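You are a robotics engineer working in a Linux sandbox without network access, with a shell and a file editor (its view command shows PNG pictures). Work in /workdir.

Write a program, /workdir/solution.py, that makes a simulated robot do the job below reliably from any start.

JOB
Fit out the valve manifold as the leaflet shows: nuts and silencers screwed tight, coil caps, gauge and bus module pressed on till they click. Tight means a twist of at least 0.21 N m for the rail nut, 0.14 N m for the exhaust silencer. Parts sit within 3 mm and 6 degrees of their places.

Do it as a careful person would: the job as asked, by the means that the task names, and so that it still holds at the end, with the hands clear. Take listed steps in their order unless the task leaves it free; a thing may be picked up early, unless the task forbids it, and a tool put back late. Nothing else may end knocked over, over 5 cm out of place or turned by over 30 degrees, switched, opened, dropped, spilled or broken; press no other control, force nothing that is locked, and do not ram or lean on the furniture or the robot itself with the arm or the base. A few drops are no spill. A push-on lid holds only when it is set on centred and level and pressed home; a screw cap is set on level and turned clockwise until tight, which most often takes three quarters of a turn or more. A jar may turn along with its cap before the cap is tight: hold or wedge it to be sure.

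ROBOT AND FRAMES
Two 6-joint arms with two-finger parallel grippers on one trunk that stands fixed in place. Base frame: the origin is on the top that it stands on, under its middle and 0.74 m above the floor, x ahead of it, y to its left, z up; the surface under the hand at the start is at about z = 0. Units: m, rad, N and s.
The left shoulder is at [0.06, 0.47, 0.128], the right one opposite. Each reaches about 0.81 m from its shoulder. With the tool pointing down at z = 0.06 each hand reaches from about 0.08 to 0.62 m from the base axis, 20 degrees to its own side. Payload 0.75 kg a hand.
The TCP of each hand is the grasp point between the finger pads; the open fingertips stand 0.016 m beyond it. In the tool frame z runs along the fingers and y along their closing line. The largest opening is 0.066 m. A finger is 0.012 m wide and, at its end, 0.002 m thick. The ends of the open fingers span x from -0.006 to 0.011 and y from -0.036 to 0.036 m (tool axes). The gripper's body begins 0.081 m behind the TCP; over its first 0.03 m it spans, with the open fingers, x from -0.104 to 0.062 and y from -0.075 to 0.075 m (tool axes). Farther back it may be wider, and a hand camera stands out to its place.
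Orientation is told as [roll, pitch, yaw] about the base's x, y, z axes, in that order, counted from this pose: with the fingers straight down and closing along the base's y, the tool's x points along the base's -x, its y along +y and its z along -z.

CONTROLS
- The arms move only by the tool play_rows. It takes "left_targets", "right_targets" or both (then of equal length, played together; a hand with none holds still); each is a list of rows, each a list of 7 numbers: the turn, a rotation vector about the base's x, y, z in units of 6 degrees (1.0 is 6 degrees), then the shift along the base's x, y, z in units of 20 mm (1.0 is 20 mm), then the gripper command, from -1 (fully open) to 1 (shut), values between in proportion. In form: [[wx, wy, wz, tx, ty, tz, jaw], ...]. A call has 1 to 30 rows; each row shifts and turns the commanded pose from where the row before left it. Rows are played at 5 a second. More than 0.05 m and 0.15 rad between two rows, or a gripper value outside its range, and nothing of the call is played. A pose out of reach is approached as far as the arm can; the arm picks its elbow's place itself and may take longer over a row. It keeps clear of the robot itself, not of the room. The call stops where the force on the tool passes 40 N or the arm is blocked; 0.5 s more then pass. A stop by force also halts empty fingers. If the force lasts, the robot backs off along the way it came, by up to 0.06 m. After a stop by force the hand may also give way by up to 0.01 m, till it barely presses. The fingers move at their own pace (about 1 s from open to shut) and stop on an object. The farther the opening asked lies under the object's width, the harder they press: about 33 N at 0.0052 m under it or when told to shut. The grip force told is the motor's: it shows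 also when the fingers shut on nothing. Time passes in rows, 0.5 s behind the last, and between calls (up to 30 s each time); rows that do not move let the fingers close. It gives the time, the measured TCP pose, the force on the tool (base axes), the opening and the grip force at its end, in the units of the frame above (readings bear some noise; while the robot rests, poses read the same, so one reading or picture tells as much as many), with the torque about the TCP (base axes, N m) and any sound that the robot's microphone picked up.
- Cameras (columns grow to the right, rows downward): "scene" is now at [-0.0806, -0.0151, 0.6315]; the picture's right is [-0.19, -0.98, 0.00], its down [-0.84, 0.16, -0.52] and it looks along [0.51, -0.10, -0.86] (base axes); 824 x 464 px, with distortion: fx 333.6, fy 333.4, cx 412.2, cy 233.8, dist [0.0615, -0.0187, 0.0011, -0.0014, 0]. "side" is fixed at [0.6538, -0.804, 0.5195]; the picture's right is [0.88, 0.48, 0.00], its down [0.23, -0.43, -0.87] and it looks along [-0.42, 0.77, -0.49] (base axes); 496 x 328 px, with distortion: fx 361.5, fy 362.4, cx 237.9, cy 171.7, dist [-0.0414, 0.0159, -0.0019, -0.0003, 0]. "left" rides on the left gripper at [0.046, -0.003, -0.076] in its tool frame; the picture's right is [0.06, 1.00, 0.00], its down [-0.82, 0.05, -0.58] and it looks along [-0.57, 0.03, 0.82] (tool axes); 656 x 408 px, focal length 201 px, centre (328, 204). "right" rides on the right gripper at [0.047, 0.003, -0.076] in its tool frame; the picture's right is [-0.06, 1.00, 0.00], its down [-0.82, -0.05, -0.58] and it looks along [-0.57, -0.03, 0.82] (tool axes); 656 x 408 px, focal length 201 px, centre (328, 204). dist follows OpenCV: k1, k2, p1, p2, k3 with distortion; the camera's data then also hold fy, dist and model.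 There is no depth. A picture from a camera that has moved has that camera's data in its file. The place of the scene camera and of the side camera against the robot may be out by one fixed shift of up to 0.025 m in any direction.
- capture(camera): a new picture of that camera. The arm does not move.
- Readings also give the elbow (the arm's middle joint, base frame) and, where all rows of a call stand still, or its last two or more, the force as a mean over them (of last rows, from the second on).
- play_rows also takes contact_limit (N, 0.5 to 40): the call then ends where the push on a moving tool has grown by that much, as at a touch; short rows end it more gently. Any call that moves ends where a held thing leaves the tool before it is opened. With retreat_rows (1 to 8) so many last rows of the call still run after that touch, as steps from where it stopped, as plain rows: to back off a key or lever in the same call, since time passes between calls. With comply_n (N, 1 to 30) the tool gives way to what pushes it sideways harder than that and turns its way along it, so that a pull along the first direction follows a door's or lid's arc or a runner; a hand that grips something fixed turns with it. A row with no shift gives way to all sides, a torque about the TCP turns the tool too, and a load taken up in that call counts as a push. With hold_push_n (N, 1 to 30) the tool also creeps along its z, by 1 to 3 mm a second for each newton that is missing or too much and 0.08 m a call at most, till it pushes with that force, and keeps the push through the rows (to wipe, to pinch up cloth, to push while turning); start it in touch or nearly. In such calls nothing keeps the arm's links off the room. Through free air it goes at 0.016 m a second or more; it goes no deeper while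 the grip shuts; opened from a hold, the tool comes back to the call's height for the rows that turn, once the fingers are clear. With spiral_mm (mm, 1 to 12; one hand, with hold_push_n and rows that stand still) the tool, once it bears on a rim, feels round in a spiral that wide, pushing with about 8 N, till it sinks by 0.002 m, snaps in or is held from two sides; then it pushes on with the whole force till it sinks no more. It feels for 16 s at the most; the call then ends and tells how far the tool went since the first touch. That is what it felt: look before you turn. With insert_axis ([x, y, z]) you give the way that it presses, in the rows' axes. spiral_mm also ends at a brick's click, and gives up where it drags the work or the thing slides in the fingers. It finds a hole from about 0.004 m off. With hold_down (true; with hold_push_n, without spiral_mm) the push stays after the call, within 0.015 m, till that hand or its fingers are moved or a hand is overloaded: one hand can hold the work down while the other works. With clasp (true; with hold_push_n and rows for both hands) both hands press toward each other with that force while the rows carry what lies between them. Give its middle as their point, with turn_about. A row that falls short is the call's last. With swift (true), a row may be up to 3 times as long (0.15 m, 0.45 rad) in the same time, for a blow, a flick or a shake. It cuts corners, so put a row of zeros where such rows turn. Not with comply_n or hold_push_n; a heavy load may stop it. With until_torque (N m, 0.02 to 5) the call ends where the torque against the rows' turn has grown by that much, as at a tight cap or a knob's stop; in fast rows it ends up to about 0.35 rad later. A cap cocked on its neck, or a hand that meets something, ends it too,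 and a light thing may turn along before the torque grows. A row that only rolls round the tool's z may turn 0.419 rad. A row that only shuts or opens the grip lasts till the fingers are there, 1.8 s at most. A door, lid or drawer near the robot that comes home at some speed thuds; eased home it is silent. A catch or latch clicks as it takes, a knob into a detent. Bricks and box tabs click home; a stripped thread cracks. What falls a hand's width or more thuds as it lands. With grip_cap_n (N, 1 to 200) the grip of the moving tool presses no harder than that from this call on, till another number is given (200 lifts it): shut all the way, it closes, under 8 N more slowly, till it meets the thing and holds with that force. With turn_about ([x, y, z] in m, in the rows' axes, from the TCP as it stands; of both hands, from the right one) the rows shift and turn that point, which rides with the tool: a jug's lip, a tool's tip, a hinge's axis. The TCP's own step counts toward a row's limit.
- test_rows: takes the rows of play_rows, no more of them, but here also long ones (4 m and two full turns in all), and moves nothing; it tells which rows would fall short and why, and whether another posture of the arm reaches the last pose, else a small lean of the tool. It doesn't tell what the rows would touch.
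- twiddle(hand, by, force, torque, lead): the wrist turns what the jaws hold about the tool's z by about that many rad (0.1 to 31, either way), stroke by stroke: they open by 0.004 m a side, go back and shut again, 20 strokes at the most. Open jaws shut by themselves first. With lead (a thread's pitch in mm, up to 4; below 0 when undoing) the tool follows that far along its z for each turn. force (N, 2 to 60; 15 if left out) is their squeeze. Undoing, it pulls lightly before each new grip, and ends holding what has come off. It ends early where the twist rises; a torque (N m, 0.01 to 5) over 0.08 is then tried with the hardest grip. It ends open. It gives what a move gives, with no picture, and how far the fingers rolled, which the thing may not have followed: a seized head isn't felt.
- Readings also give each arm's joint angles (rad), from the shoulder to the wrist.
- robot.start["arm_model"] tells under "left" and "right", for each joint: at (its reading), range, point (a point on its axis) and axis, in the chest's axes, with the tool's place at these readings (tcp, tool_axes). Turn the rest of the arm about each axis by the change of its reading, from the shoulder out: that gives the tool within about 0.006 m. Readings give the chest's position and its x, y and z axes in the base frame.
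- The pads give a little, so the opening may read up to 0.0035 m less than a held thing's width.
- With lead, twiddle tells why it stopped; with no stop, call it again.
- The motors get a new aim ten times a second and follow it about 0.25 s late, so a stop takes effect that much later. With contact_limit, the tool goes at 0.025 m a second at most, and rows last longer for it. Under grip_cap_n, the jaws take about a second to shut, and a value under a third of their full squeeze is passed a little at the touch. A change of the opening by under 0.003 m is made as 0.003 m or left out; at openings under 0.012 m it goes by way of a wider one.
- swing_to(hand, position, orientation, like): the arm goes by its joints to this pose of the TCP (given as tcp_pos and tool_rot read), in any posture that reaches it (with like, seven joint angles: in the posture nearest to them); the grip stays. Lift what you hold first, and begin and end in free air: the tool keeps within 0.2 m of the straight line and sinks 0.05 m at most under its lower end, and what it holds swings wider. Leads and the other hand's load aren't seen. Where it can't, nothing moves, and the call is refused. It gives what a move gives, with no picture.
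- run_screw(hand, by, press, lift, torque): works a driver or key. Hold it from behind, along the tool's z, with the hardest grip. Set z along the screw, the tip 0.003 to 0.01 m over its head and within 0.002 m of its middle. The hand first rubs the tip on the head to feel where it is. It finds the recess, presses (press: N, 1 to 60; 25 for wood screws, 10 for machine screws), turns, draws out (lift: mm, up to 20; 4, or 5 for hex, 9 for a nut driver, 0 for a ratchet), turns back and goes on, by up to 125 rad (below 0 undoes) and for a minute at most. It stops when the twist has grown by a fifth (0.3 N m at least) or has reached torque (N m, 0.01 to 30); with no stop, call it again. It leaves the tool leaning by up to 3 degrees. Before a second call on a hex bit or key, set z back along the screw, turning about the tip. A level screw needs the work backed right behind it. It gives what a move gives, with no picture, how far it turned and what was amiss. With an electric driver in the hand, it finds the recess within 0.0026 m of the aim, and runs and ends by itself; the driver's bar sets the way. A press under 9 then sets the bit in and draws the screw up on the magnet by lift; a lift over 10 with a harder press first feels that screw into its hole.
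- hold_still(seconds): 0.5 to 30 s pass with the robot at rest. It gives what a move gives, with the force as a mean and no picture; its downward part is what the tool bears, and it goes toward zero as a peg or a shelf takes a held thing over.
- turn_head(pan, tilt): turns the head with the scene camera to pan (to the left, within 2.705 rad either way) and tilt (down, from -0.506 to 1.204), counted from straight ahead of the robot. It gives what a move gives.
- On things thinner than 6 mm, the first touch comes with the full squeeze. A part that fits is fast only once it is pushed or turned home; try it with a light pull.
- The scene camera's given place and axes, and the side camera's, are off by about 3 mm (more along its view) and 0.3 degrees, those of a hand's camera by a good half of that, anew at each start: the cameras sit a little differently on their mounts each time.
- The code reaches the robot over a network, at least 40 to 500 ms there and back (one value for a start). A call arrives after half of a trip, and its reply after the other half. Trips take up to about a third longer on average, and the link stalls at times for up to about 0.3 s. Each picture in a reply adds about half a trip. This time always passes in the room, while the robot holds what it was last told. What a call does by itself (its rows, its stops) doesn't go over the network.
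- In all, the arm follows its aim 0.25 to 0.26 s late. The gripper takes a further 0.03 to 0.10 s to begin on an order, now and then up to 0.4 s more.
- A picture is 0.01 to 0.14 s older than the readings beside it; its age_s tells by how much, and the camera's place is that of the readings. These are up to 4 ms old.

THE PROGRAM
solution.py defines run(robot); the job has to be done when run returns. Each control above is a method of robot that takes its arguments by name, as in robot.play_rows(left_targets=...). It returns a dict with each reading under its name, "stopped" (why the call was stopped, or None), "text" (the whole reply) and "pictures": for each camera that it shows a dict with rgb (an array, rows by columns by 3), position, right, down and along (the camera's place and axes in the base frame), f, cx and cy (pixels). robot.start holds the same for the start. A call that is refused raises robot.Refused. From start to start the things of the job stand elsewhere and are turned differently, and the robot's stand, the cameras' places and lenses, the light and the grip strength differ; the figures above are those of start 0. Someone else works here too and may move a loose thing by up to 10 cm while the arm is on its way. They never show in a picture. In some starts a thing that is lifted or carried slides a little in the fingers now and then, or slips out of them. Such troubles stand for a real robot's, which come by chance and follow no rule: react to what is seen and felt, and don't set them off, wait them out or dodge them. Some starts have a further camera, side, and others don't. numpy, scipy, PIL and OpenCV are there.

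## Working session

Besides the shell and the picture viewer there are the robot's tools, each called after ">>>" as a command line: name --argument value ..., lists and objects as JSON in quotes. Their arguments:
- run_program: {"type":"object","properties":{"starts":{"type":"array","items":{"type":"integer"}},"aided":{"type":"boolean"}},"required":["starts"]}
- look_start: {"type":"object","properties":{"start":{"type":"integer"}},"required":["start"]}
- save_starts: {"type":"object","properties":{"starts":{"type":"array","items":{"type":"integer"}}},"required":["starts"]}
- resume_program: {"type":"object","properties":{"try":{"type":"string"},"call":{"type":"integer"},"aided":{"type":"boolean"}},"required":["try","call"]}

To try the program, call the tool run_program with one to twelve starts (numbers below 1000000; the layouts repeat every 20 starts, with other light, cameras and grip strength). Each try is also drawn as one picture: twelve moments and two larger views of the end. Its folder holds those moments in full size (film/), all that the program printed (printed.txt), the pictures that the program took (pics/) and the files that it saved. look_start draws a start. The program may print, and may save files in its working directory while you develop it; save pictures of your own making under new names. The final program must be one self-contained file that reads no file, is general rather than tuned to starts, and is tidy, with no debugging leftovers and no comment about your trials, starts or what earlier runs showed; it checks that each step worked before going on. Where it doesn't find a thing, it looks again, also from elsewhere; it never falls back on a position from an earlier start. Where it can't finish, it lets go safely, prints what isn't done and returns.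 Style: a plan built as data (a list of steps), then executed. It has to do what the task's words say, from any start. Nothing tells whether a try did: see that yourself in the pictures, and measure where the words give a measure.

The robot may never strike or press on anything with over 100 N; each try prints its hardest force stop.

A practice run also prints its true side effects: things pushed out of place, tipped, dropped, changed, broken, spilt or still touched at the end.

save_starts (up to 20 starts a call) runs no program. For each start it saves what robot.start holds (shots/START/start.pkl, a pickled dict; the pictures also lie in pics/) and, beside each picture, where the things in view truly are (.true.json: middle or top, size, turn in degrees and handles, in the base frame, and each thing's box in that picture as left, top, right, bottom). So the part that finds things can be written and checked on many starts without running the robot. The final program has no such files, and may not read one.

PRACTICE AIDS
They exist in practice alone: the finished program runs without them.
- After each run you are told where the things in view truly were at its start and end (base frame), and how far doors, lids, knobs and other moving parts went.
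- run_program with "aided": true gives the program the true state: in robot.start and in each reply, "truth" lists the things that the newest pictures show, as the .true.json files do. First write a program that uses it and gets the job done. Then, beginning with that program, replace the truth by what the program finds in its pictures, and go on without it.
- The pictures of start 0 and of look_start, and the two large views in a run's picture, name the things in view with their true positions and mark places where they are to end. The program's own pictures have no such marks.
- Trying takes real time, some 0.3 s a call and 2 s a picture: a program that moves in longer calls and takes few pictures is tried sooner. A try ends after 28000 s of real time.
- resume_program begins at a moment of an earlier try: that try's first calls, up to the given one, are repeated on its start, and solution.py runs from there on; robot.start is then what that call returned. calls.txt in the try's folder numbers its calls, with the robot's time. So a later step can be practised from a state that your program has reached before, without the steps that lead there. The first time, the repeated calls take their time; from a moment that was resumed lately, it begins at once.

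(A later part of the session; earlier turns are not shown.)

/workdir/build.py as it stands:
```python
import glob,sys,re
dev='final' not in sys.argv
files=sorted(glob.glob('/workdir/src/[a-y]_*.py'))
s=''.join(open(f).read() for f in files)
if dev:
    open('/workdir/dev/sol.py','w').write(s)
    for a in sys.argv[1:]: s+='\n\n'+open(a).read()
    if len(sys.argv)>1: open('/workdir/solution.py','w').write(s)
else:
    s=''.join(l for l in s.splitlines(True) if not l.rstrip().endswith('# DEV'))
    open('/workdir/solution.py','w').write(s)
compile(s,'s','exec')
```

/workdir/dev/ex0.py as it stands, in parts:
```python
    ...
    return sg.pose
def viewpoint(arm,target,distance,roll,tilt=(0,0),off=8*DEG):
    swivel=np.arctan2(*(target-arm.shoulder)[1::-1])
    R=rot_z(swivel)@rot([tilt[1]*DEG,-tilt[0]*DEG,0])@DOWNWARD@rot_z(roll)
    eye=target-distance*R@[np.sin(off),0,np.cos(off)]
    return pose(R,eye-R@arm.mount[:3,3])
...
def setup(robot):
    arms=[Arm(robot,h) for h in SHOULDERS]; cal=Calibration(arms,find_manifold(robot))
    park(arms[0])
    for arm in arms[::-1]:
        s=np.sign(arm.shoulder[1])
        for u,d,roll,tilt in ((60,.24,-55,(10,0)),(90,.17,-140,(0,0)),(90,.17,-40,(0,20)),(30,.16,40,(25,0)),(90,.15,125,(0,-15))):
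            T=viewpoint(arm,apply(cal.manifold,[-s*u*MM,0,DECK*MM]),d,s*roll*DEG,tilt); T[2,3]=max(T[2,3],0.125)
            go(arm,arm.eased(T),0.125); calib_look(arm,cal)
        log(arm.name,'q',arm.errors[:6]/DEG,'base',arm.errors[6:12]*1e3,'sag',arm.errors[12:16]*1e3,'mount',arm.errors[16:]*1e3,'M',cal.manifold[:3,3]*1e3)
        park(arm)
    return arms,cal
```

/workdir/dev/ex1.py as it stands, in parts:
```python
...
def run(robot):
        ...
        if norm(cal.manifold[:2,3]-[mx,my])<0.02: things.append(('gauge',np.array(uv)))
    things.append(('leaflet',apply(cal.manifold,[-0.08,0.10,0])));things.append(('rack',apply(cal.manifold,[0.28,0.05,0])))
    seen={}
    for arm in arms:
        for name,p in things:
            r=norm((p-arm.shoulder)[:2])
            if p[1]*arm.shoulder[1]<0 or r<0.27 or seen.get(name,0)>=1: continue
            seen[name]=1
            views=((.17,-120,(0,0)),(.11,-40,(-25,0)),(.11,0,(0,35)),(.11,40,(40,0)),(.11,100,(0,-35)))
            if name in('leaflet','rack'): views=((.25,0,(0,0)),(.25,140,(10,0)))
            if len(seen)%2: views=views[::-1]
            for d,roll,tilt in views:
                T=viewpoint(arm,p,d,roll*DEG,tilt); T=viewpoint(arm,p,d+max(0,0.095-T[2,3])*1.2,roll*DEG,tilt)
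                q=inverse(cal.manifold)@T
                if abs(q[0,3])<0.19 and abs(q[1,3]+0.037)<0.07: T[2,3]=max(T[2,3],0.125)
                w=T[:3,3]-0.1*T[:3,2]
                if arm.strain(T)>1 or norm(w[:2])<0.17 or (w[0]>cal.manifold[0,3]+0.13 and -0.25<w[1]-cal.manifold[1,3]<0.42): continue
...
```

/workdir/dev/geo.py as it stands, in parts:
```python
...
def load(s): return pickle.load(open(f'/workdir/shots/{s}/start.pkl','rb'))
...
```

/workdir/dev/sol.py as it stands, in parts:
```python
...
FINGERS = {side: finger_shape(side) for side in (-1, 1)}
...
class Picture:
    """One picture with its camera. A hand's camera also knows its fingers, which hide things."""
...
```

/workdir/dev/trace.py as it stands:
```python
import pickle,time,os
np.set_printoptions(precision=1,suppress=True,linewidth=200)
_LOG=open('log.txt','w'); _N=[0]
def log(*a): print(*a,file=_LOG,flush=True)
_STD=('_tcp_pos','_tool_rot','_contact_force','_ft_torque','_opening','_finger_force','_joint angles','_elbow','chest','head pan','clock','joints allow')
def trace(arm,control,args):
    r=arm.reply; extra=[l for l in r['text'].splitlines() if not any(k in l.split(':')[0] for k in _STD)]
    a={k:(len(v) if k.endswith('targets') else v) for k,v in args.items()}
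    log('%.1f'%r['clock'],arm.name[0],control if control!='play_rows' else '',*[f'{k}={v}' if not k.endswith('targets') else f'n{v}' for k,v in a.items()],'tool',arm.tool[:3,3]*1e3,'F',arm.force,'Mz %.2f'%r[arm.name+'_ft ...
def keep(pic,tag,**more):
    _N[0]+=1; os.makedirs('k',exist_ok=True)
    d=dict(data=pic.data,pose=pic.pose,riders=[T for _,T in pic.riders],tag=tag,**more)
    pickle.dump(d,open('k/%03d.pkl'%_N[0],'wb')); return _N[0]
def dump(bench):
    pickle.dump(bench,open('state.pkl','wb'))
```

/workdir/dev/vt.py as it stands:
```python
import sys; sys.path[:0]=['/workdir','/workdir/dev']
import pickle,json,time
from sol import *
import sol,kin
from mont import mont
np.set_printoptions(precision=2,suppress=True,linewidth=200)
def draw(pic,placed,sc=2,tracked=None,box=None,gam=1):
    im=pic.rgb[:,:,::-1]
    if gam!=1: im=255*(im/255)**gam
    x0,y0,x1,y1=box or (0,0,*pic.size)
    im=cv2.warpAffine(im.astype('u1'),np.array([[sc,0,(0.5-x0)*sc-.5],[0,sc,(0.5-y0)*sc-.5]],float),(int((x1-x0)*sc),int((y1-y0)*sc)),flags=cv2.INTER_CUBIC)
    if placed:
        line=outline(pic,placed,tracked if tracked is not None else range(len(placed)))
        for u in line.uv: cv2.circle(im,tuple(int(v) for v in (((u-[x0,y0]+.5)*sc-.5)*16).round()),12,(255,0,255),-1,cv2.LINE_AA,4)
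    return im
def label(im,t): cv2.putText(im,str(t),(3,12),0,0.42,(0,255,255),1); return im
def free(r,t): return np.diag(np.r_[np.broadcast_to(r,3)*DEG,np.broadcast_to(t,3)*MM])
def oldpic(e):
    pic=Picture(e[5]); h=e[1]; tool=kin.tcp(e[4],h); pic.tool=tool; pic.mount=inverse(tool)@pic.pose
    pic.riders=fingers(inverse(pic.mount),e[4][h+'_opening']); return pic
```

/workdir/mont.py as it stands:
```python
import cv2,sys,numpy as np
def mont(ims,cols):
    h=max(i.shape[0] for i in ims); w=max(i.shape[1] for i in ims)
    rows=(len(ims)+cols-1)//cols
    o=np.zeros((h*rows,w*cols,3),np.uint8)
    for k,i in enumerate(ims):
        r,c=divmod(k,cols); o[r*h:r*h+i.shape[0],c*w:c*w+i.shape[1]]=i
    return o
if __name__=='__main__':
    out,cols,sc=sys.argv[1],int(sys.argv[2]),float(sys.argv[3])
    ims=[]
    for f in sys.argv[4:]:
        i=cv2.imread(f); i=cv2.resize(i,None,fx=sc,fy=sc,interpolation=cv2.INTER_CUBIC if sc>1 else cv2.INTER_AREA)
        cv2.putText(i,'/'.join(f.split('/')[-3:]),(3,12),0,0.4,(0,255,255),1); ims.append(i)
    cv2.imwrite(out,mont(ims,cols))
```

>>> run_program --starts '[12,5,31]' --aided true

```text
start 12: the program ran to its end; ended at 180 s after 78 calls; force stops 0; side effects: none; picture: runs/007_start12/film.png
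truly, at the start (base frame, m): blue valve middle [0.354, 0.221, 0.019], turned 18.0 degrees; green valve middle [0.419, 0.256, 0.019], turned 101.0 degrees; blue valve middle [0.267, 0.314, 0.019], turned 175.0 degrees; blanking plate middle [0.177, 0.102, 0.017], turned 163.0 degrees; green valve middle [0.496, 0.387, 0.019], turned -82.0 degrees; blue valve middle [0.392, 0.327, 0.019], turned -95.0 degrees; clamp rail middle [0.466, 0.029, 0.006], turned -72.0 degrees; coil cap middle [0.408, -0.224, 0.013], turned 155.0 degrees; coil cap middle [0.089, -0.178, 0.013], turned 2.0 degrees; coil cap middle [0.234, -0.283, 0.013], turned -62.0 degrees; coil cap middle [0.484, -0.156, 0.013], turned -39.0 degrees; coil cap middle [0.108, -0.133, 0.013], turned 53.0 degrees; rail nut middle [0.04, 0.212, 0.008], turned 86.0 degrees; rail nut middle [0.554, 0.252, 0.008], turned -135.0 degrees; exhaust silencer middle [0.205, -0.144, 0.024], turned 118.0 degrees; exhaust silencer middle [0.02, -0.271, 0.024], turned -129.0 degrees
truly, at the end (base frame, m): blue valve middle [0.354, 0.221, 0.019], turned 18.0 degrees; green valve middle [0.419, 0.256, 0.019], turned 101.0 degrees; blue valve middle [0.267, 0.314, 0.019], turned 175.0 degrees; blanking plate middle [0.177, 0.102, 0.017], turned 163.0 degrees; green valve middle [0.496, 0.387, 0.019], turned -82.0 degrees; blue valve middle [0.392, 0.327, 0.019], turned -95.0 degrees; clamp rail middle [0.466, 0.029, 0.006], turned -72.0 degrees; coil cap middle [0.408, -0.224, 0.013], turned 155.0 degrees; coil cap middle [0.089, -0.178, 0.013], turned 2.0 degrees; coil cap middle [0.234, -0.283, 0.013], turned -62.0 degrees; coil cap middle [0.484, -0.156, 0.013], turned -39.0 degrees; coil cap middle [0.108,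 -0.133, 0.013], turned 53.0 degrees; rail nut middle [0.04, 0.212, 0.008], turned 86.0 degrees; rail nut middle [0.554, 0.252, 0.008], turned -135.0 degrees; exhaust silencer middle [0.205, -0.144, 0.024], turned 118.0 degrees; exhaust silencer middle [0.02, -0.271, 0.024], turned -129.0 degrees

start 5: the program ran to its end; ended at 148 s after 60 calls; force stops 0; side effects: none; picture: runs/007_start5/film.png
truly, at the start (base frame, m): blue valve middle [0.34, 0.506, 0.019], turned 72.0 degrees; green valve middle [0.447, 0.318, 0.019], turned -45.0 degrees; blue valve middle [0.328, 0.57, 0.019], turned -154.0 degrees; blanking plate middle [0.446, 0.212, 0.017], turned 44.0 degrees; green valve middle [0.153, 0.157, 0.019], turned -60.0 degrees; blue valve middle [0.161, 0.295, 0.019], turned 98.0 degrees; clamp rail middle [0.448, 0.021, 0.006], turned -95.0 degrees; coil cap middle [0.246, -0.182, 0.013], turned -108.0 degrees; coil cap middle [0.396, -0.204, 0.013], turned -10.0 degrees; coil cap middle [0.16, -0.215, 0.013], turned 96.0 degrees; coil cap middle [0.219, -0.258, 0.013], turned 39.0 degrees; coil cap middle [0.28, -0.223, 0.013], turned -9.0 degrees; rail nut middle [0.427, 0.384, 0.008], turned -77.0 degrees; rail nut middle [0.362, 0.435, 0.008], turned 79.0 degrees; exhaust silencer middle [0.124, 0.004, 0.024], turned 136.0 degrees; exhaust silencer middle [0.385, -0.069, 0.024], turned 145.0 degrees
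truly, at the end (base frame, m): blue valve middle [0.34, 0.506, 0.019], turned 72.0 degrees; green valve middle [0.447, 0.318, 0.019], turned -45.0 degrees; blue valve middle [0.328, 0.57, 0.019], turned -154.0 degrees; blanking plate middle [0.446, 0.212, 0.017], turned 44.0 degrees; green valve middle [0.153, 0.157, 0.019], turned -60.0 degrees; blue valve middle [0.161, 0.295, 0.019], turned 98.0 degrees; clamp rail middle [0.448, 0.021, 0.006], turned -95.0 degrees; coil cap middle [0.246, -0.182, 0.013], turned -108.0 degrees; coil cap middle [0.396, -0.204, 0.013], turned -10.0 degrees; coil cap middle [0.16, -0.215, 0.013], turned 96.0 degrees; coil cap middle [0.219, -0.258, 0.013], turned 39.0 degrees; coil cap middle [0.28, -0.223, 0.013], turned -9.0 degrees; rail nut middle [0.427, 0.384, 0.008], turned -77.0 degrees; rail nut middle [0.362, 0.435, 0.008], turned 79.0 degrees; exhaust silencer middle [0.124, 0.004, 0.024], turned 136.0 degrees; exhaust silencer middle [0.385, -0.069, 0.024], turned 145.0 degrees

start 31: the program ran to its end; ended at 189 s after 86 calls; force stops 0; side effects: none; picture: runs/007_start31/film.png
truly, at the start (base frame, m): blue valve middle [0.165, 0.192, 0.019], turned 126.0 degrees; green valve middle [0.214, -0.036, 0.019], turned 151.0 degrees; blue valve middle [0.261, 0.14, 0.019], turned 50.0 degrees; blanking plate middle [0.433, 0.219, 0.017], turned -9.0 degrees; green valve middle [0.199, 0.302, 0.019], turned -59.0 degrees; blue valve middle [0.175, 0.1, 0.019], turned -130.0 degrees; clamp rail middle [0.47, -0.227, 0.006], turned -82.0 degrees; coil cap middle [0.571, -0.323, 0.013], turned -161.0 degrees; coil cap middle [0.241, -0.108, 0.013], turned -118.0 degrees; coil cap middle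 [0.29, -0.357, 0.013], turned -26.0 degrees; coil cap middle [0.024, -0.299, 0.013], turned -96.0 degrees; coil cap middle [0.292, -0.452, 0.013], turned -38.0 degrees; rail nut middle [0.316, 0.202, 0.008], turned 29.0 degrees; rail nut middle [0.571, 0.251, 0.008], turned 59.0 degrees; exhaust silencer middle [0.464, -0.464, 0.024], turned 65.0 degrees; exhaust silencer middle [0.228, -0.402, 0.024], turned -126.0 degrees
truly, at the end (base frame, m): blue valve middle [0.165, 0.192, 0.019], turned 126.0 degrees; green valve middle [0.214, -0.036, 0.019], turned 151.0 degrees; blue valve middle [0.261, 0.14, 0.019], turned 50.0 degrees; blanking plate middle [0.433, 0.219, 0.017], turned -9.0 degrees; green valve middle [0.199, 0.302, 0.019], turned -59.0 degrees; blue valve middle [0.175, 0.1, 0.019], turned -130.0 degrees; clamp rail middle [0.47, -0.227, 0.006], turned -82.0 degrees; coil cap middle [0.571, -0.323, 0.013], turned -161.0 degrees; coil cap middle [0.241, -0.108, 0.013], turned -118.0 degrees; coil cap middle [0.29, -0.357, 0.013], turned -26.0 degrees; coil cap middle [0.024, -0.299, 0.013], turned -96.0 degrees; coil cap middle [0.292, -0.452, 0.013], turned -38.0 degrees; rail nut middle [0.316, 0.202, 0.008], turned 29.0 degrees; rail nut middle [0.571, 0.251, 0.008], turned 59.0 degrees; exhaust silencer middle [0.464, -0.464, 0.024], turned 65.0 degrees; exhaust silencer middle [0.228, -0.402, 0.024], turned -126.0 degrees
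```

```bash
cd /workdir; grep -E "look|^left|^right" runs/007_start12/log.txt | cut -c1-150 | head -32; grep miss runs/007_start5/log.txt | head -22 | paste - -;  grep -hE "^left|^right" runs/007_start{5,31}/log.txt; grep -hE "reach|stop" runs/007*/log.txt | head
```

```text
 look 1 cal spread 18.4 sup 0.99 ext 529 innov [2.7 3.  0.1] [-7.9  6.9  7.4]
 look 2 cal spread 2.3 sup 0.90 ext 173 innov [ 0.8  0.2 -0.1] [-0.3  2.8  0.1]
 look 3 cal spread 1.2 sup 0.99 ext 648 innov [ 0.3  0.3 -0.2] [ 0.3 -0.9  0.3]
 look 4 cal spread 1.3 sup 0.99 ext 459 innov [0.2 0.3 0.1] [-0.6 -0.5  0.5]
 look 5 cal spread 0.8 sup 0.98 ext 674 innov [-0.2  0.1 -0.2] [0.3 0.  0.3]
right q [-1.  -0.3 -0.5  4.2  0.6 -1.1] base [ 1.7  1.3 -1.  -0.   0.1  0.6] sag [ 1.2  2.6 -0.1 -0.7] mount [-1.1  1.4  1.1 -0.9 -1.  -2.8] M [287.8 
 look 6 cal spread 16.1 sup 1.00 ext 481 innov [ 0.6 -1.  -6.9] [-0.7  5.5  2.3]
 look 7 cal spread 2.1 sup 1.00 ext 201 innov [0.4 0.6 0.1] [-1.4  1.   0. ]
 look 8 cal spread 1.2 sup 0.99 ext 465 innov [-0.   0.1 -0.1] [-0.4  0.7 -2.2]
 look 9 cal spread 1.1 sup 0.98 ext 466 innov [ 0.4  0.2 -0. ] [-0.3 -0.7 -0.3]
 look 10 cal spread 0.8 sup 0.97 ext 673 innov [ 0.1 -0.  -0. ] [ 0.2  0.3 -0.3]
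left q [ 0.2  0.3  0.2 -0.6  0.2  7.3] base [ 1.9 -2.8  0.2 -0.1  2.1  1.4] sag [ 3.7 -5.4 -4.8  0.6] mount [-2.3 -1.4 -0.4  1.3  1.   0.8] M [288.8  
 look 12 blue valve spread 1.0 sup 0.76 ext 304 innov [-0.1 -0.1 -0. ] [ 0.9 -0.1  0. ]
 look 13 blue valve spread 0.6 sup 0.99 ext 103 innov [-0.3 -1.5 -0.1] [-2.1  0.9  1.2]
 look 14 blue valve spread 0.6 sup 0.00 ext 0 innov [0. 0. 0.] [0. 0. 0.]
 look 15 green valve spread 0.7 sup 0.00 ext 0 innov [0. 0. 0.] [0. 0. 0.]
 look 16 blanking plate spread 0.6 sup 0.00 ext 0 innov [0. 0. 0.] [0. 0. 0.]
 look 17 blanking plate spread 0.5 sup 0.97 ext 367 innov [-0.2  0.   0.1] [-0.   0.2 -0.4]
 look 18 clamp rail spread 0.5 sup 0.54 ext 71 innov [-0.6 -2.1  0.1] [-1.6  3.4  5. ]
 look 19 bus spread 0.9 sup 0.00 ext 0 innov [0. 0. 0.] [0. 0. 0.]
 look 20 bus spread 1.0 sup 0.00 ext 0 innov [0. 0. 0.] [0. 0. 0.]
 look 21 bus spread 0.8 sup 0.77 ext 171 innov [ 0.  -0.  -0.1] [1.4 5.3 1.3]
 look 22 leaflet spread 0.5 sup 0.96 ext 677 innov [ 0.1 -0.1 -0. ] [ 0.2 -0.   0.3]
left q [ 0.2  0.5 -0.1 -0.7  0.2  7.3] base [ 2.9 -3.9  0.2 -0.2  2.4  1.6] sag [ 0.5 -4.1 -2.5  0.4] mount [-2.3 -1.4 -0.4  1.3  1.   0.8] M [289.   
 look 23 coil cap spread 0.8 sup 0.62 ext 233 innov [-0.  -0.5  0.2] [ 0.5 -0.   0.7]
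 look 24 coil cap spread 0.9 sup 0.84 ext 412 innov [-0.1 -0.   0.1] [ 1.2 -1.  -0.1]
 look 25 coil cap spread 0.7 sup 0.00 ext 0 innov [0. 0. 0.] [0. 0. 0.]
 look 26 exhaust silencer spread 0.6 sup 0.98 ext 188 innov [-0.2 -0.   0. ] [-0.1  0.1 -0.2]
 look 27 exhaust silencer spread 0.7 sup 0.85 ext 510 innov [ 0.1 -0.   0.2] [ 0.1  0.3 -0.8]
 look 28 exhaust silencer spread 0.5 sup 0.94 ext 578 innov [-0.2  0.  -0.1] [0.2 0.  0.4]
 look 29 exhaust silencer spread 0.5 sup 0.96 ext 428 innov [ 0.2  0.  -0.1] [-0.1  0.  -0.1]
 look 30 exhaust silencer spread 0.5 sup 0.00 ext 0 innov [0. 0. 0.] [0. 0. 0.]
   miss [ 0.   0.3 -0.1] [ 1.7  0.3 -2.1]	   miss [-0.5  0.4  0. ] [ 1.8  0.1 -3.3]
   miss [-0.2 -0.1  0.3] [-0.2  0.6 -1.3]	   miss [0.1 0.2 0. ] [-1.3 -1.2  0.5]
   miss [-0.1  0.1  0. ] [ 1.2  1.1 -2.4]	   miss [-0.1  0.1 -0.2] [0.4 0.2 0.6]
   miss [ 0.1 -0.2  0.2] [1.3 0.2 0.5]	   miss [0.2 0.1 0.2] [ 0.7 -1.   0.1]
   miss [ 0.  -0.  -0.2] [-0.8 -0.2 -1.2]	   miss [ 0.3 -0.1  0. ] [-0.1  0.8 -0.7]
   miss [0.3 0.1 0.2] [-0.1 -0.1 -1.9]	   miss [ 0.   0.2 -0. ] [-0.9 -0.   1. ]
   miss [ 0.3  0.2 -0.3] [-0.1 -0.2  0.7]	   miss [-0.2  0.1 -0.2] [ 0.  -0.9  1.4]
   miss [ 0.1  0.3 -0.2] [0.8 0.4 1.2]	   miss [-0.1 -0.2  0.1] [-0.5  1.  -1.1]
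   miss [ 0.1 -0.3 -0. ] [-1.3  0.8 -2.1]	   miss [ 0.1  0.2 -0.2] [-0.1 -1.7  2.1]
   miss [-0.2 -0.1  0.3] [ 2.  -0.4  0.4]	   miss [-0.  -0.1 -0.1] [-1.7 -3.   1.1]
   miss [ 0.2 -0.2 -0.1] [2.  1.1 0.3]	   miss [-0.1 -0.1  0.2] [ 0.6 -0.4 -1.7]
right q [-0.5 -0.4 -0.1  1.7 -2.9 -1.2] base [-1.1  1.8 -0.5 -0.2 -0.3  0.9] sag [ 4.1 -0.5 -0.8 -3.5] mount [ 1.4  1.1  1.  -1.4 -1.6 -1.2] M [298.4 101.1  -0.9]
left q [-0.1  0.2  0.3  3.2  0.7 -0.2] base [ 6.8 -5.2 -0.1  1.4 -1.2  1.6] sag [-1.1 -0.3 -1.4  1.5] mount [ 3.3 -2.7 -1.6 -1.3 -0.9 -1.5] M [291.6 104.9  -2.1]
left q [-0.2  0.3  0.3  3.1  0.6 -0.5] base [ 6.7 -5.8 -0.3  1.7 -1.   1.2] sag [ 2.2 -5.5  2.3  0.5] mount [ 4.8 -2.1 -1.3 -0.9 -0.  -1.9] M [290.2 105.1  -1.8]
right q [-0.  -0.4  0.1  1.6 -2.9 -1.3] base [-3.7  4.7 -0.  -2.1  1.2  1.1] sag [ 4.  -4.1 -4.7 -1.5] mount [ 1.   1.9  1.5 -1.3 -2.2 -0.6] M [291.4 105.   -2.1]
right q [-0.4 -0.1  0.6  1.1 -0.5 -0.8] base [-1.7 -3.5 -0.4 -0.   0.1  1.6] sag [ 0.6 -2.1  2.8 -1.5] mount [-1.3 -0.6 -0.8  1.1 -0.  -0.5] M [337.8 -99.4  -1.6]
left q [-0.3 -0.5 -0.   1.4 -0.1 -1. ] base [ 0.5  2.  -0.4 -0.5 -0.9 -0.5] sag [ 3.9 -0.1  1.5 -1.8] mount [-1.1 -2.  -1.6  0.5  2.1  3.5] M [339.  -98.8  -1.4]
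left q [-0.5 -0.   0.3  1.4 -0.4 -1.2] base [ 2.7  4.2 -0.5 -0.3 -0.1  1.1] sag [-0.3 -3.3 -3.4 -1.7] mount [-0.6 -1.3 -1.2  0.7  1.9  3.6] M [338.5 -99.3  -2.3]
right q [-0.4  0.1  0.5  1.2 -0.5 -0.8] base [-0.9 -5.3 -0.4  0.2 -0.1  1.3] sag [-0.2 -1.2  1.   0.2] mount [-2.5 -1.4 -1.3  1.1 -0.8  0.1] M [338.4 -99.   -2.3]
```

```bash
cd /workdir/dev && cat >> vt.py <<'E'
import glob
def kept(f):
    d=pickle.load(open(f,'rb'));pic=Picture(d['data']);pic.pose=d['pose'];pic.riders=[(s,T) for s,T in zip(FINGERS.values(),d['riders'])];pic.d=d;pic.name=f.split('start')[1].replace('/k/',':')[:-4];return pic
def tags(pat): return [(f,pickle.load(open(f,'rb'))['tag']) for f in sorted(glob.glob(f'/workdir/runs/{pat}/k/*.pkl'))]
def sheet(ims,cols,out='a'):
    h=max(i.shape[0] for i in ims);w=max(i.shape[1] for i in ims);S=np.zeros((h*((len(ims)-1)//cols+1),w*cols,3),'u1')
    for k,i in enumerate(ims): S[k//cols*h:,k%cols*w:][:i.shape[0],:i.shape[1]]=i
    cv2.imwrite(f'/workdir/v/{out}.png',S)
E
python - <<'E'
from vt import *
T=tags('007*')
for out,names in (('a',('blanking plate','rail nut','bus')),('b',('gauge','clamp rail','exhaust silencer'))):
    ims=[]
    for n in names:
        for f,t in [x for x in T if x[1]==n][:10]:
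            pic=kept(f);ims.append(label(draw(pic,None,2,box=(258,35,398,175),gam=.8),pic.name))
    sheet(ims,5,out)
E
```

```text
(no output)
```

View /workdir/v/a.png

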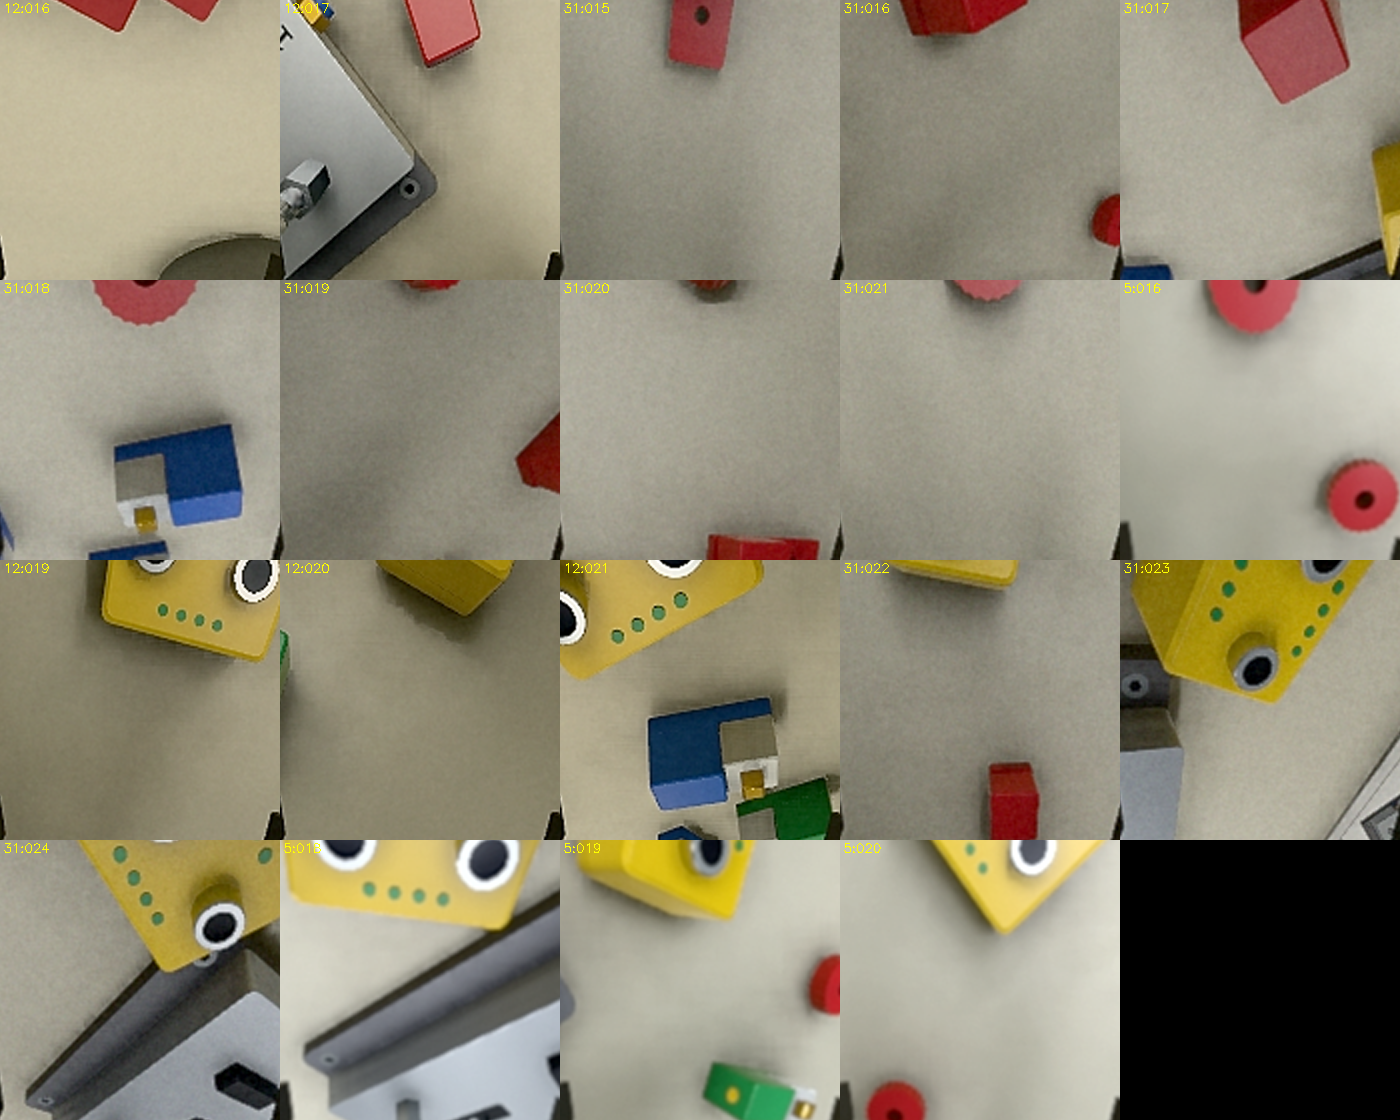

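View /workdir/v/b.png

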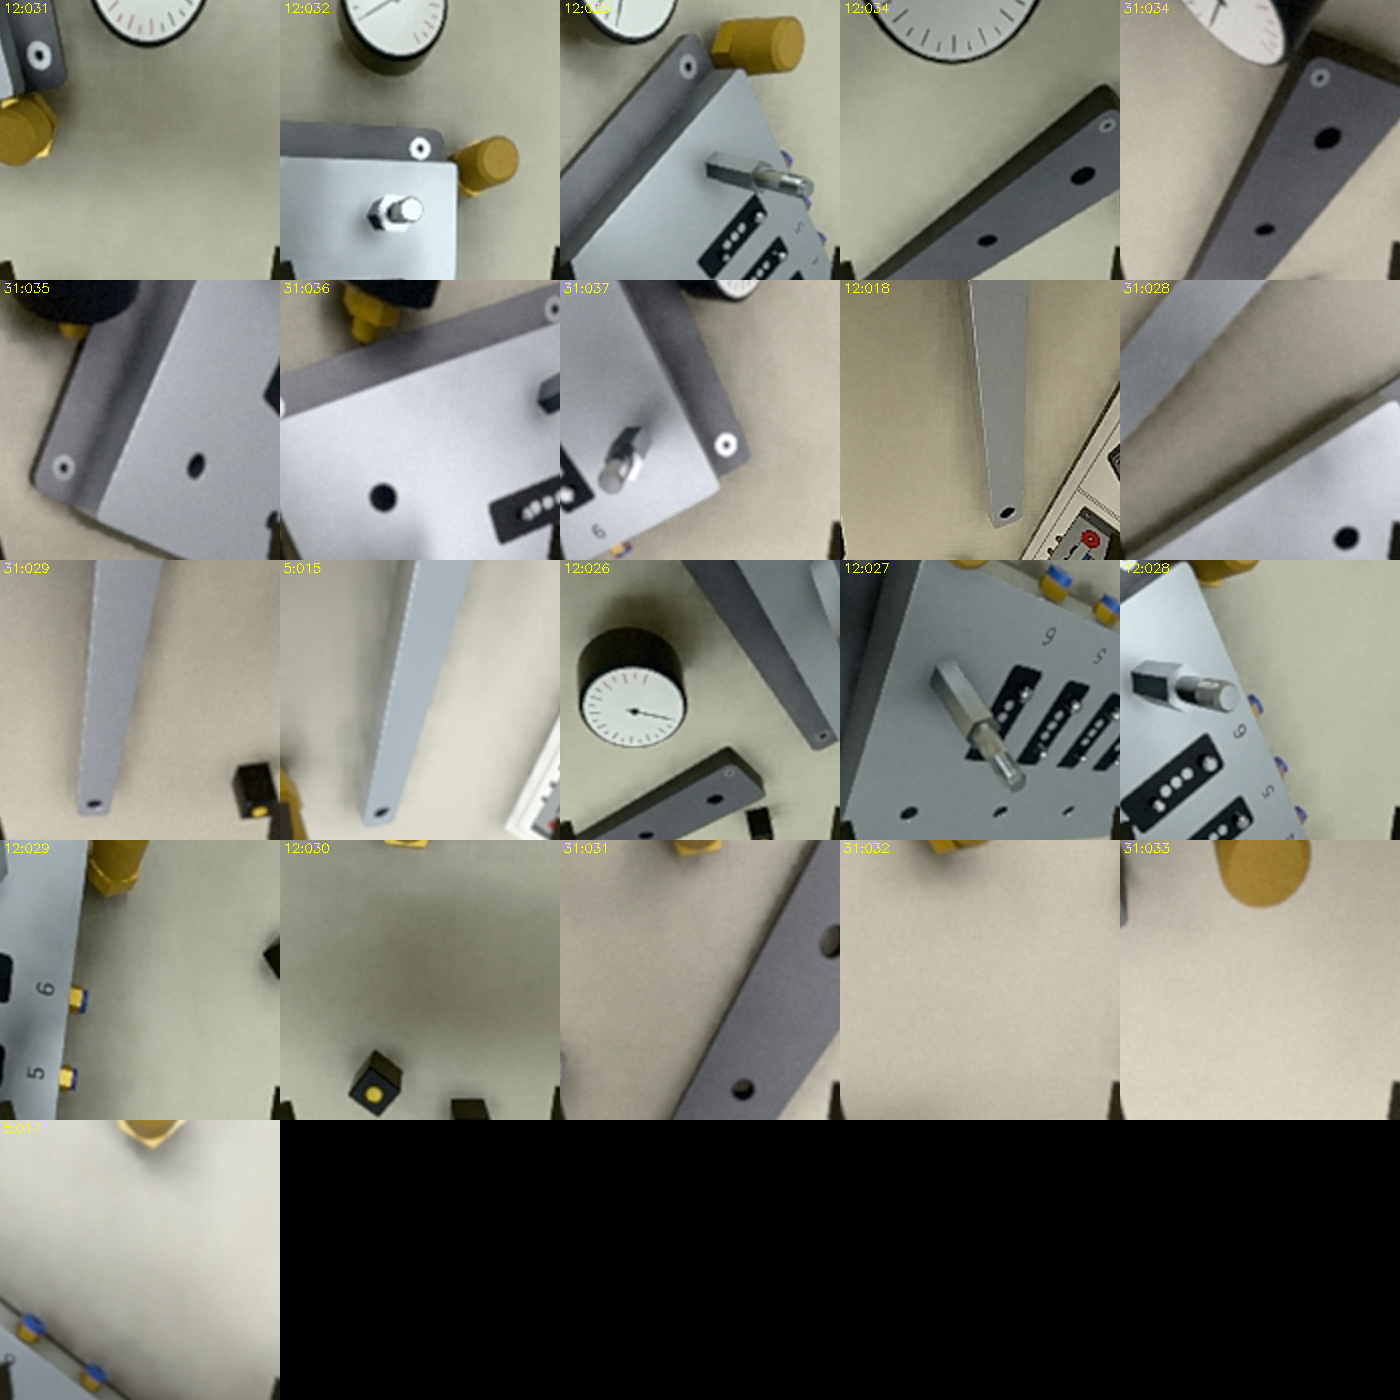

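```bash
cd /workdir && sed -i 's/off=8\*DEG/off=-14*DEG/' dev/ex0.py && sed -i 's/((60,.24,-55,(10,0)),(90,.17,-140,(0,0)),(90,.17,-40,(0,20)),(30,.16,40,(25,0)),(90,.15,125,(0,-15)))/((80,.24,-55,(5,0)),(70,.19,-140,(10,0)),(90,.19,-40,(0,20)),(50,.19,40,(25,0)),(80,.19,125,(10,-15)))/' dev/ex0.py && sed -i 's/views=((.17,-120,(0,0)),(.11,-40,(-25,0)),(.11,0,(0,35)),(.11,40,(40,0)),(.11,100,(0,-35)))/views=((.17,-140,(0,0)),(.11,-80,(0,25)),(.11,-30,(-10,0)),(.11,0,(35,0)),(.11,80,(0,-25)),(.11,80,(0,35)))/' dev/ex1.py && python build.py dev/trace.py dev/ex0.py dev/ex1.py
```

```text
(no output)
```

>>> run_program --starts '[32,25,11]' --aided true

```text
start 32: the program ran to its end; ended at 248 s after 106 calls; force stops 0; side effects: none; picture: runs/008_start32/film.png
truly, at the start (base frame, m): blue valve middle [0.353, 0.221, 0.019], turned 18.0 degrees; green valve middle [0.419, 0.256, 0.019], turned 101.0 degrees; blue valve middle [0.267, 0.314, 0.019], turned 175.0 degrees; blanking plate middle [0.177, 0.102, 0.017], turned 163.0 degrees; green valve middle [0.495, 0.387, 0.019], turned -82.0 degrees; blue valve middle [0.392, 0.328, 0.019], turned -95.0 degrees; clamp rail middle [0.466, 0.03, 0.006], turned -72.0 degrees; coil cap middle [0.409, -0.224, 0.013], turned 155.0 degrees; coil cap middle [0.089, -0.178, 0.013], turned 2.0 degrees; coil cap middle [0.234, -0.283, 0.013], turned -62.0 degrees; coil cap middle [0.485, -0.156, 0.013], turned -39.0 degrees; coil cap middle [0.108, -0.133, 0.013], turned 53.0 degrees; rail nut middle [0.039, 0.212, 0.008], turned 86.0 degrees; rail nut middle [0.554, 0.252, 0.008], turned -135.0 degrees; exhaust silencer middle [0.205, -0.144, 0.024], turned 118.0 degrees; exhaust silencer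 middle [0.02, -0.271, 0.024], turned -129.0 degrees
truly, at the end (base frame, m): blue valve middle [0.353, 0.221, 0.019], turned 18.0 degrees; green valve middle [0.419, 0.256, 0.019], turned 101.0 degrees; blue valve middle [0.267, 0.314, 0.019], turned 175.0 degrees; blanking plate middle [0.177, 0.102, 0.017], turned 163.0 degrees; green valve middle [0.495, 0.387, 0.019], turned -82.0 degrees; blue valve middle [0.392, 0.328, 0.019], turned -95.0 degrees; clamp rail middle [0.466, 0.03, 0.006], turned -72.0 degrees; coil cap middle [0.409, -0.224, 0.013], turned 155.0 degrees; coil cap middle [0.089, -0.178, 0.013], turned 2.0 degrees; coil cap middle [0.234, -0.283, 0.013], turned -62.0 degrees; coil cap middle [0.485, -0.156, 0.013], turned -39.0 degrees; coil cap middle [0.108, -0.133, 0.013], turned 53.0 degrees; rail nut middle [0.039, 0.212, 0.008], turned 86.0 degrees; rail nut middle [0.554, 0.252, 0.008], turned -135.0 degrees; exhaust silencer middle [0.205, -0.144, 0.024], turned 118.0 degrees; exhaust silencer middle [0.02, -0.271, 0.024], turned -129.0 degrees

start 25: the program ran to its end; ended at 183 s after 83 calls; force stops 0; side effects: none; picture: runs/008_start25/film.png
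truly, at the start (base frame, m): blue valve middle [0.34, 0.506, 0.019], turned 72.0 degrees; green valve middle [0.447, 0.318, 0.019], turned -45.0 degrees; blue valve middle [0.328, 0.57, 0.019], turned -154.0 degrees; blanking plate middle [0.446, 0.212, 0.017], turned 44.0 degrees; green valve middle [0.153, 0.157, 0.019], turned -60.0 degrees; blue valve middle [0.161, 0.295, 0.019], turned 98.0 degrees; clamp rail middle [0.448, 0.021, 0.006], turned -95.0 degrees; coil cap middle [0.246, -0.182, 0.013], turned -108.0 degrees; coil cap middle [0.396, -0.204, 0.013], turned -10.0 degrees; coil cap middle [0.16, -0.215, 0.013], turned 96.0 degrees; coil cap middle [0.219, -0.258, 0.013], turned 39.0 degrees; coil cap middle [0.28, -0.223, 0.013], turned -9.0 degrees; rail nut middle [0.427, 0.384, 0.008], turned -77.0 degrees; rail nut middle [0.362, 0.435, 0.008], turned 79.0 degrees; exhaust silencer middle [0.124, 0.004, 0.024], turned 136.0 degrees; exhaust silencer middle [0.385, -0.069, 0.024], turned 145.0 degrees
truly, at the end (base frame, m): blue valve middle [0.34, 0.506, 0.019], turned 72.0 degrees; green valve middle [0.447, 0.318, 0.019], turned -45.0 degrees; blue valve middle [0.328, 0.57, 0.019], turned -154.0 degrees; blanking plate middle [0.446, 0.212, 0.017], turned 44.0 degrees; green valve middle [0.153, 0.157, 0.019], turned -60.0 degrees; blue valve middle [0.161, 0.295, 0.019], turned 98.0 degrees; clamp rail middle [0.448, 0.021, 0.006], turned -95.0 degrees; coil cap middle [0.246, -0.182, 0.013], turned -108.0 degrees; coil cap middle [0.396, -0.204, 0.013], turned -10.0 degrees; coil cap middle [0.16, -0.215, 0.013], turned 96.0 degrees; coil cap middle [0.219, -0.258, 0.013], turned 39.0 degrees; coil cap middle [0.28, -0.223, 0.013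], turned -9.0 degrees; rail nut middle [0.427, 0.384, 0.008], turned -77.0 degrees; rail nut middle [0.362, 0.435, 0.008], turned 79.0 degrees; exhaust silencer middle [0.124, 0.004, 0.024], turned 136.0 degrees; exhaust silencer middle [0.385, -0.069, 0.024], turned 145.0 degrees

start 11: the program ran to its end; ended at 250 s after 110 calls; force stops 0; side effects: none; picture: runs/008_start11/film.png
truly, at the start (base frame, m): blue valve middle [0.165, 0.192, 0.019], turned 126.0 degrees; green valve middle [0.214, -0.036, 0.019], turned 151.0 degrees; blue valve middle [0.261, 0.14, 0.019], turned 50.0 degrees; blanking plate middle [0.433, 0.219, 0.017], turned -9.0 degrees; green valve middle [0.199, 0.302, 0.019], turned -59.0 degrees; blue valve middle [0.175, 0.1, 0.019], turned -130.0 degrees; clamp rail middle [0.47, -0.227, 0.006], turned -82.0 degrees; coil cap middle [0.571, -0.323, 0.013], turned -161.0 degrees; coil cap middle [0.241, -0.108, 0.013], turned -118.0 degrees; coil cap middle [0.29, -0.357, 0.013], turned -26.0 degrees; coil cap middle [0.024, -0.299, 0.013], turned -96.0 degrees; coil cap middle [0.292, -0.452, 0.013], turned -38.0 degrees; rail nut middle [0.316, 0.202, 0.008], turned 29.0 degrees; rail nut middle [0.571, 0.251, 0.008], turned 59.0 degrees; exhaust silencer middle [0.464, -0.464, 0.024], turned 65.0 degrees; exhaust silencer middle [0.228, -0.402, 0.024], turned -126.0 degrees
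truly, at the end (base frame, m): blue valve middle [0.165, 0.192, 0.019], turned 126.0 degrees; green valve middle [0.214, -0.036, 0.019], turned 151.0 degrees; blue valve middle [0.261, 0.14, 0.019], turned 50.0 degrees; blanking plate middle [0.433, 0.219, 0.017], turned -9.0 degrees; green valve middle [0.199, 0.302, 0.019], turned -59.0 degrees; blue valve middle [0.175, 0.1, 0.019], turned -130.0 degrees; clamp rail middle [0.47, -0.227, 0.006], turned -82.0 degrees; coil cap middle [0.571, -0.323, 0.013], turned -161.0 degrees; coil cap middle [0.241, -0.108, 0.013], turned -118.0 degrees; coil cap middle [0.29, -0.357, 0.013], turned -26.0 degrees; coil cap middle [0.024, -0.299, 0.013], turned -96.0 degrees; coil cap middle [0.292, -0.452, 0.013], turned -38.0 degrees; rail nut middle [0.316, 0.202, 0.008], turned 29.0 degrees; rail nut middle [0.571, 0.251, 0.008], turned 59.0 degrees; exhaust silencer middle [0.464, -0.464, 0.024], turned 65.0 degrees; exhaust silencer middle [0.228, -0.402, 0.024], turned -126.0 degrees
```

```bash
cd /workdir/dev && python - <<'E'
from vt import *
T=tags('008*')
for out,names in (('a',('blanking plate','rail nut','bus','blue valve')),('b',('gauge','exhaust silencer','coil cap'))):
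    ims=[]
    for n in names:
        for f,t in [x for x in T if x[1]==n][:12 if n in('gauge','bus') else 6]:
            pic=kept(f);ims.append(label(draw(pic,None,2,box=(270,72,386,188),gam=.8),pic.name))
    sheet(ims,6,out)
E
```

```text
(no output)
```

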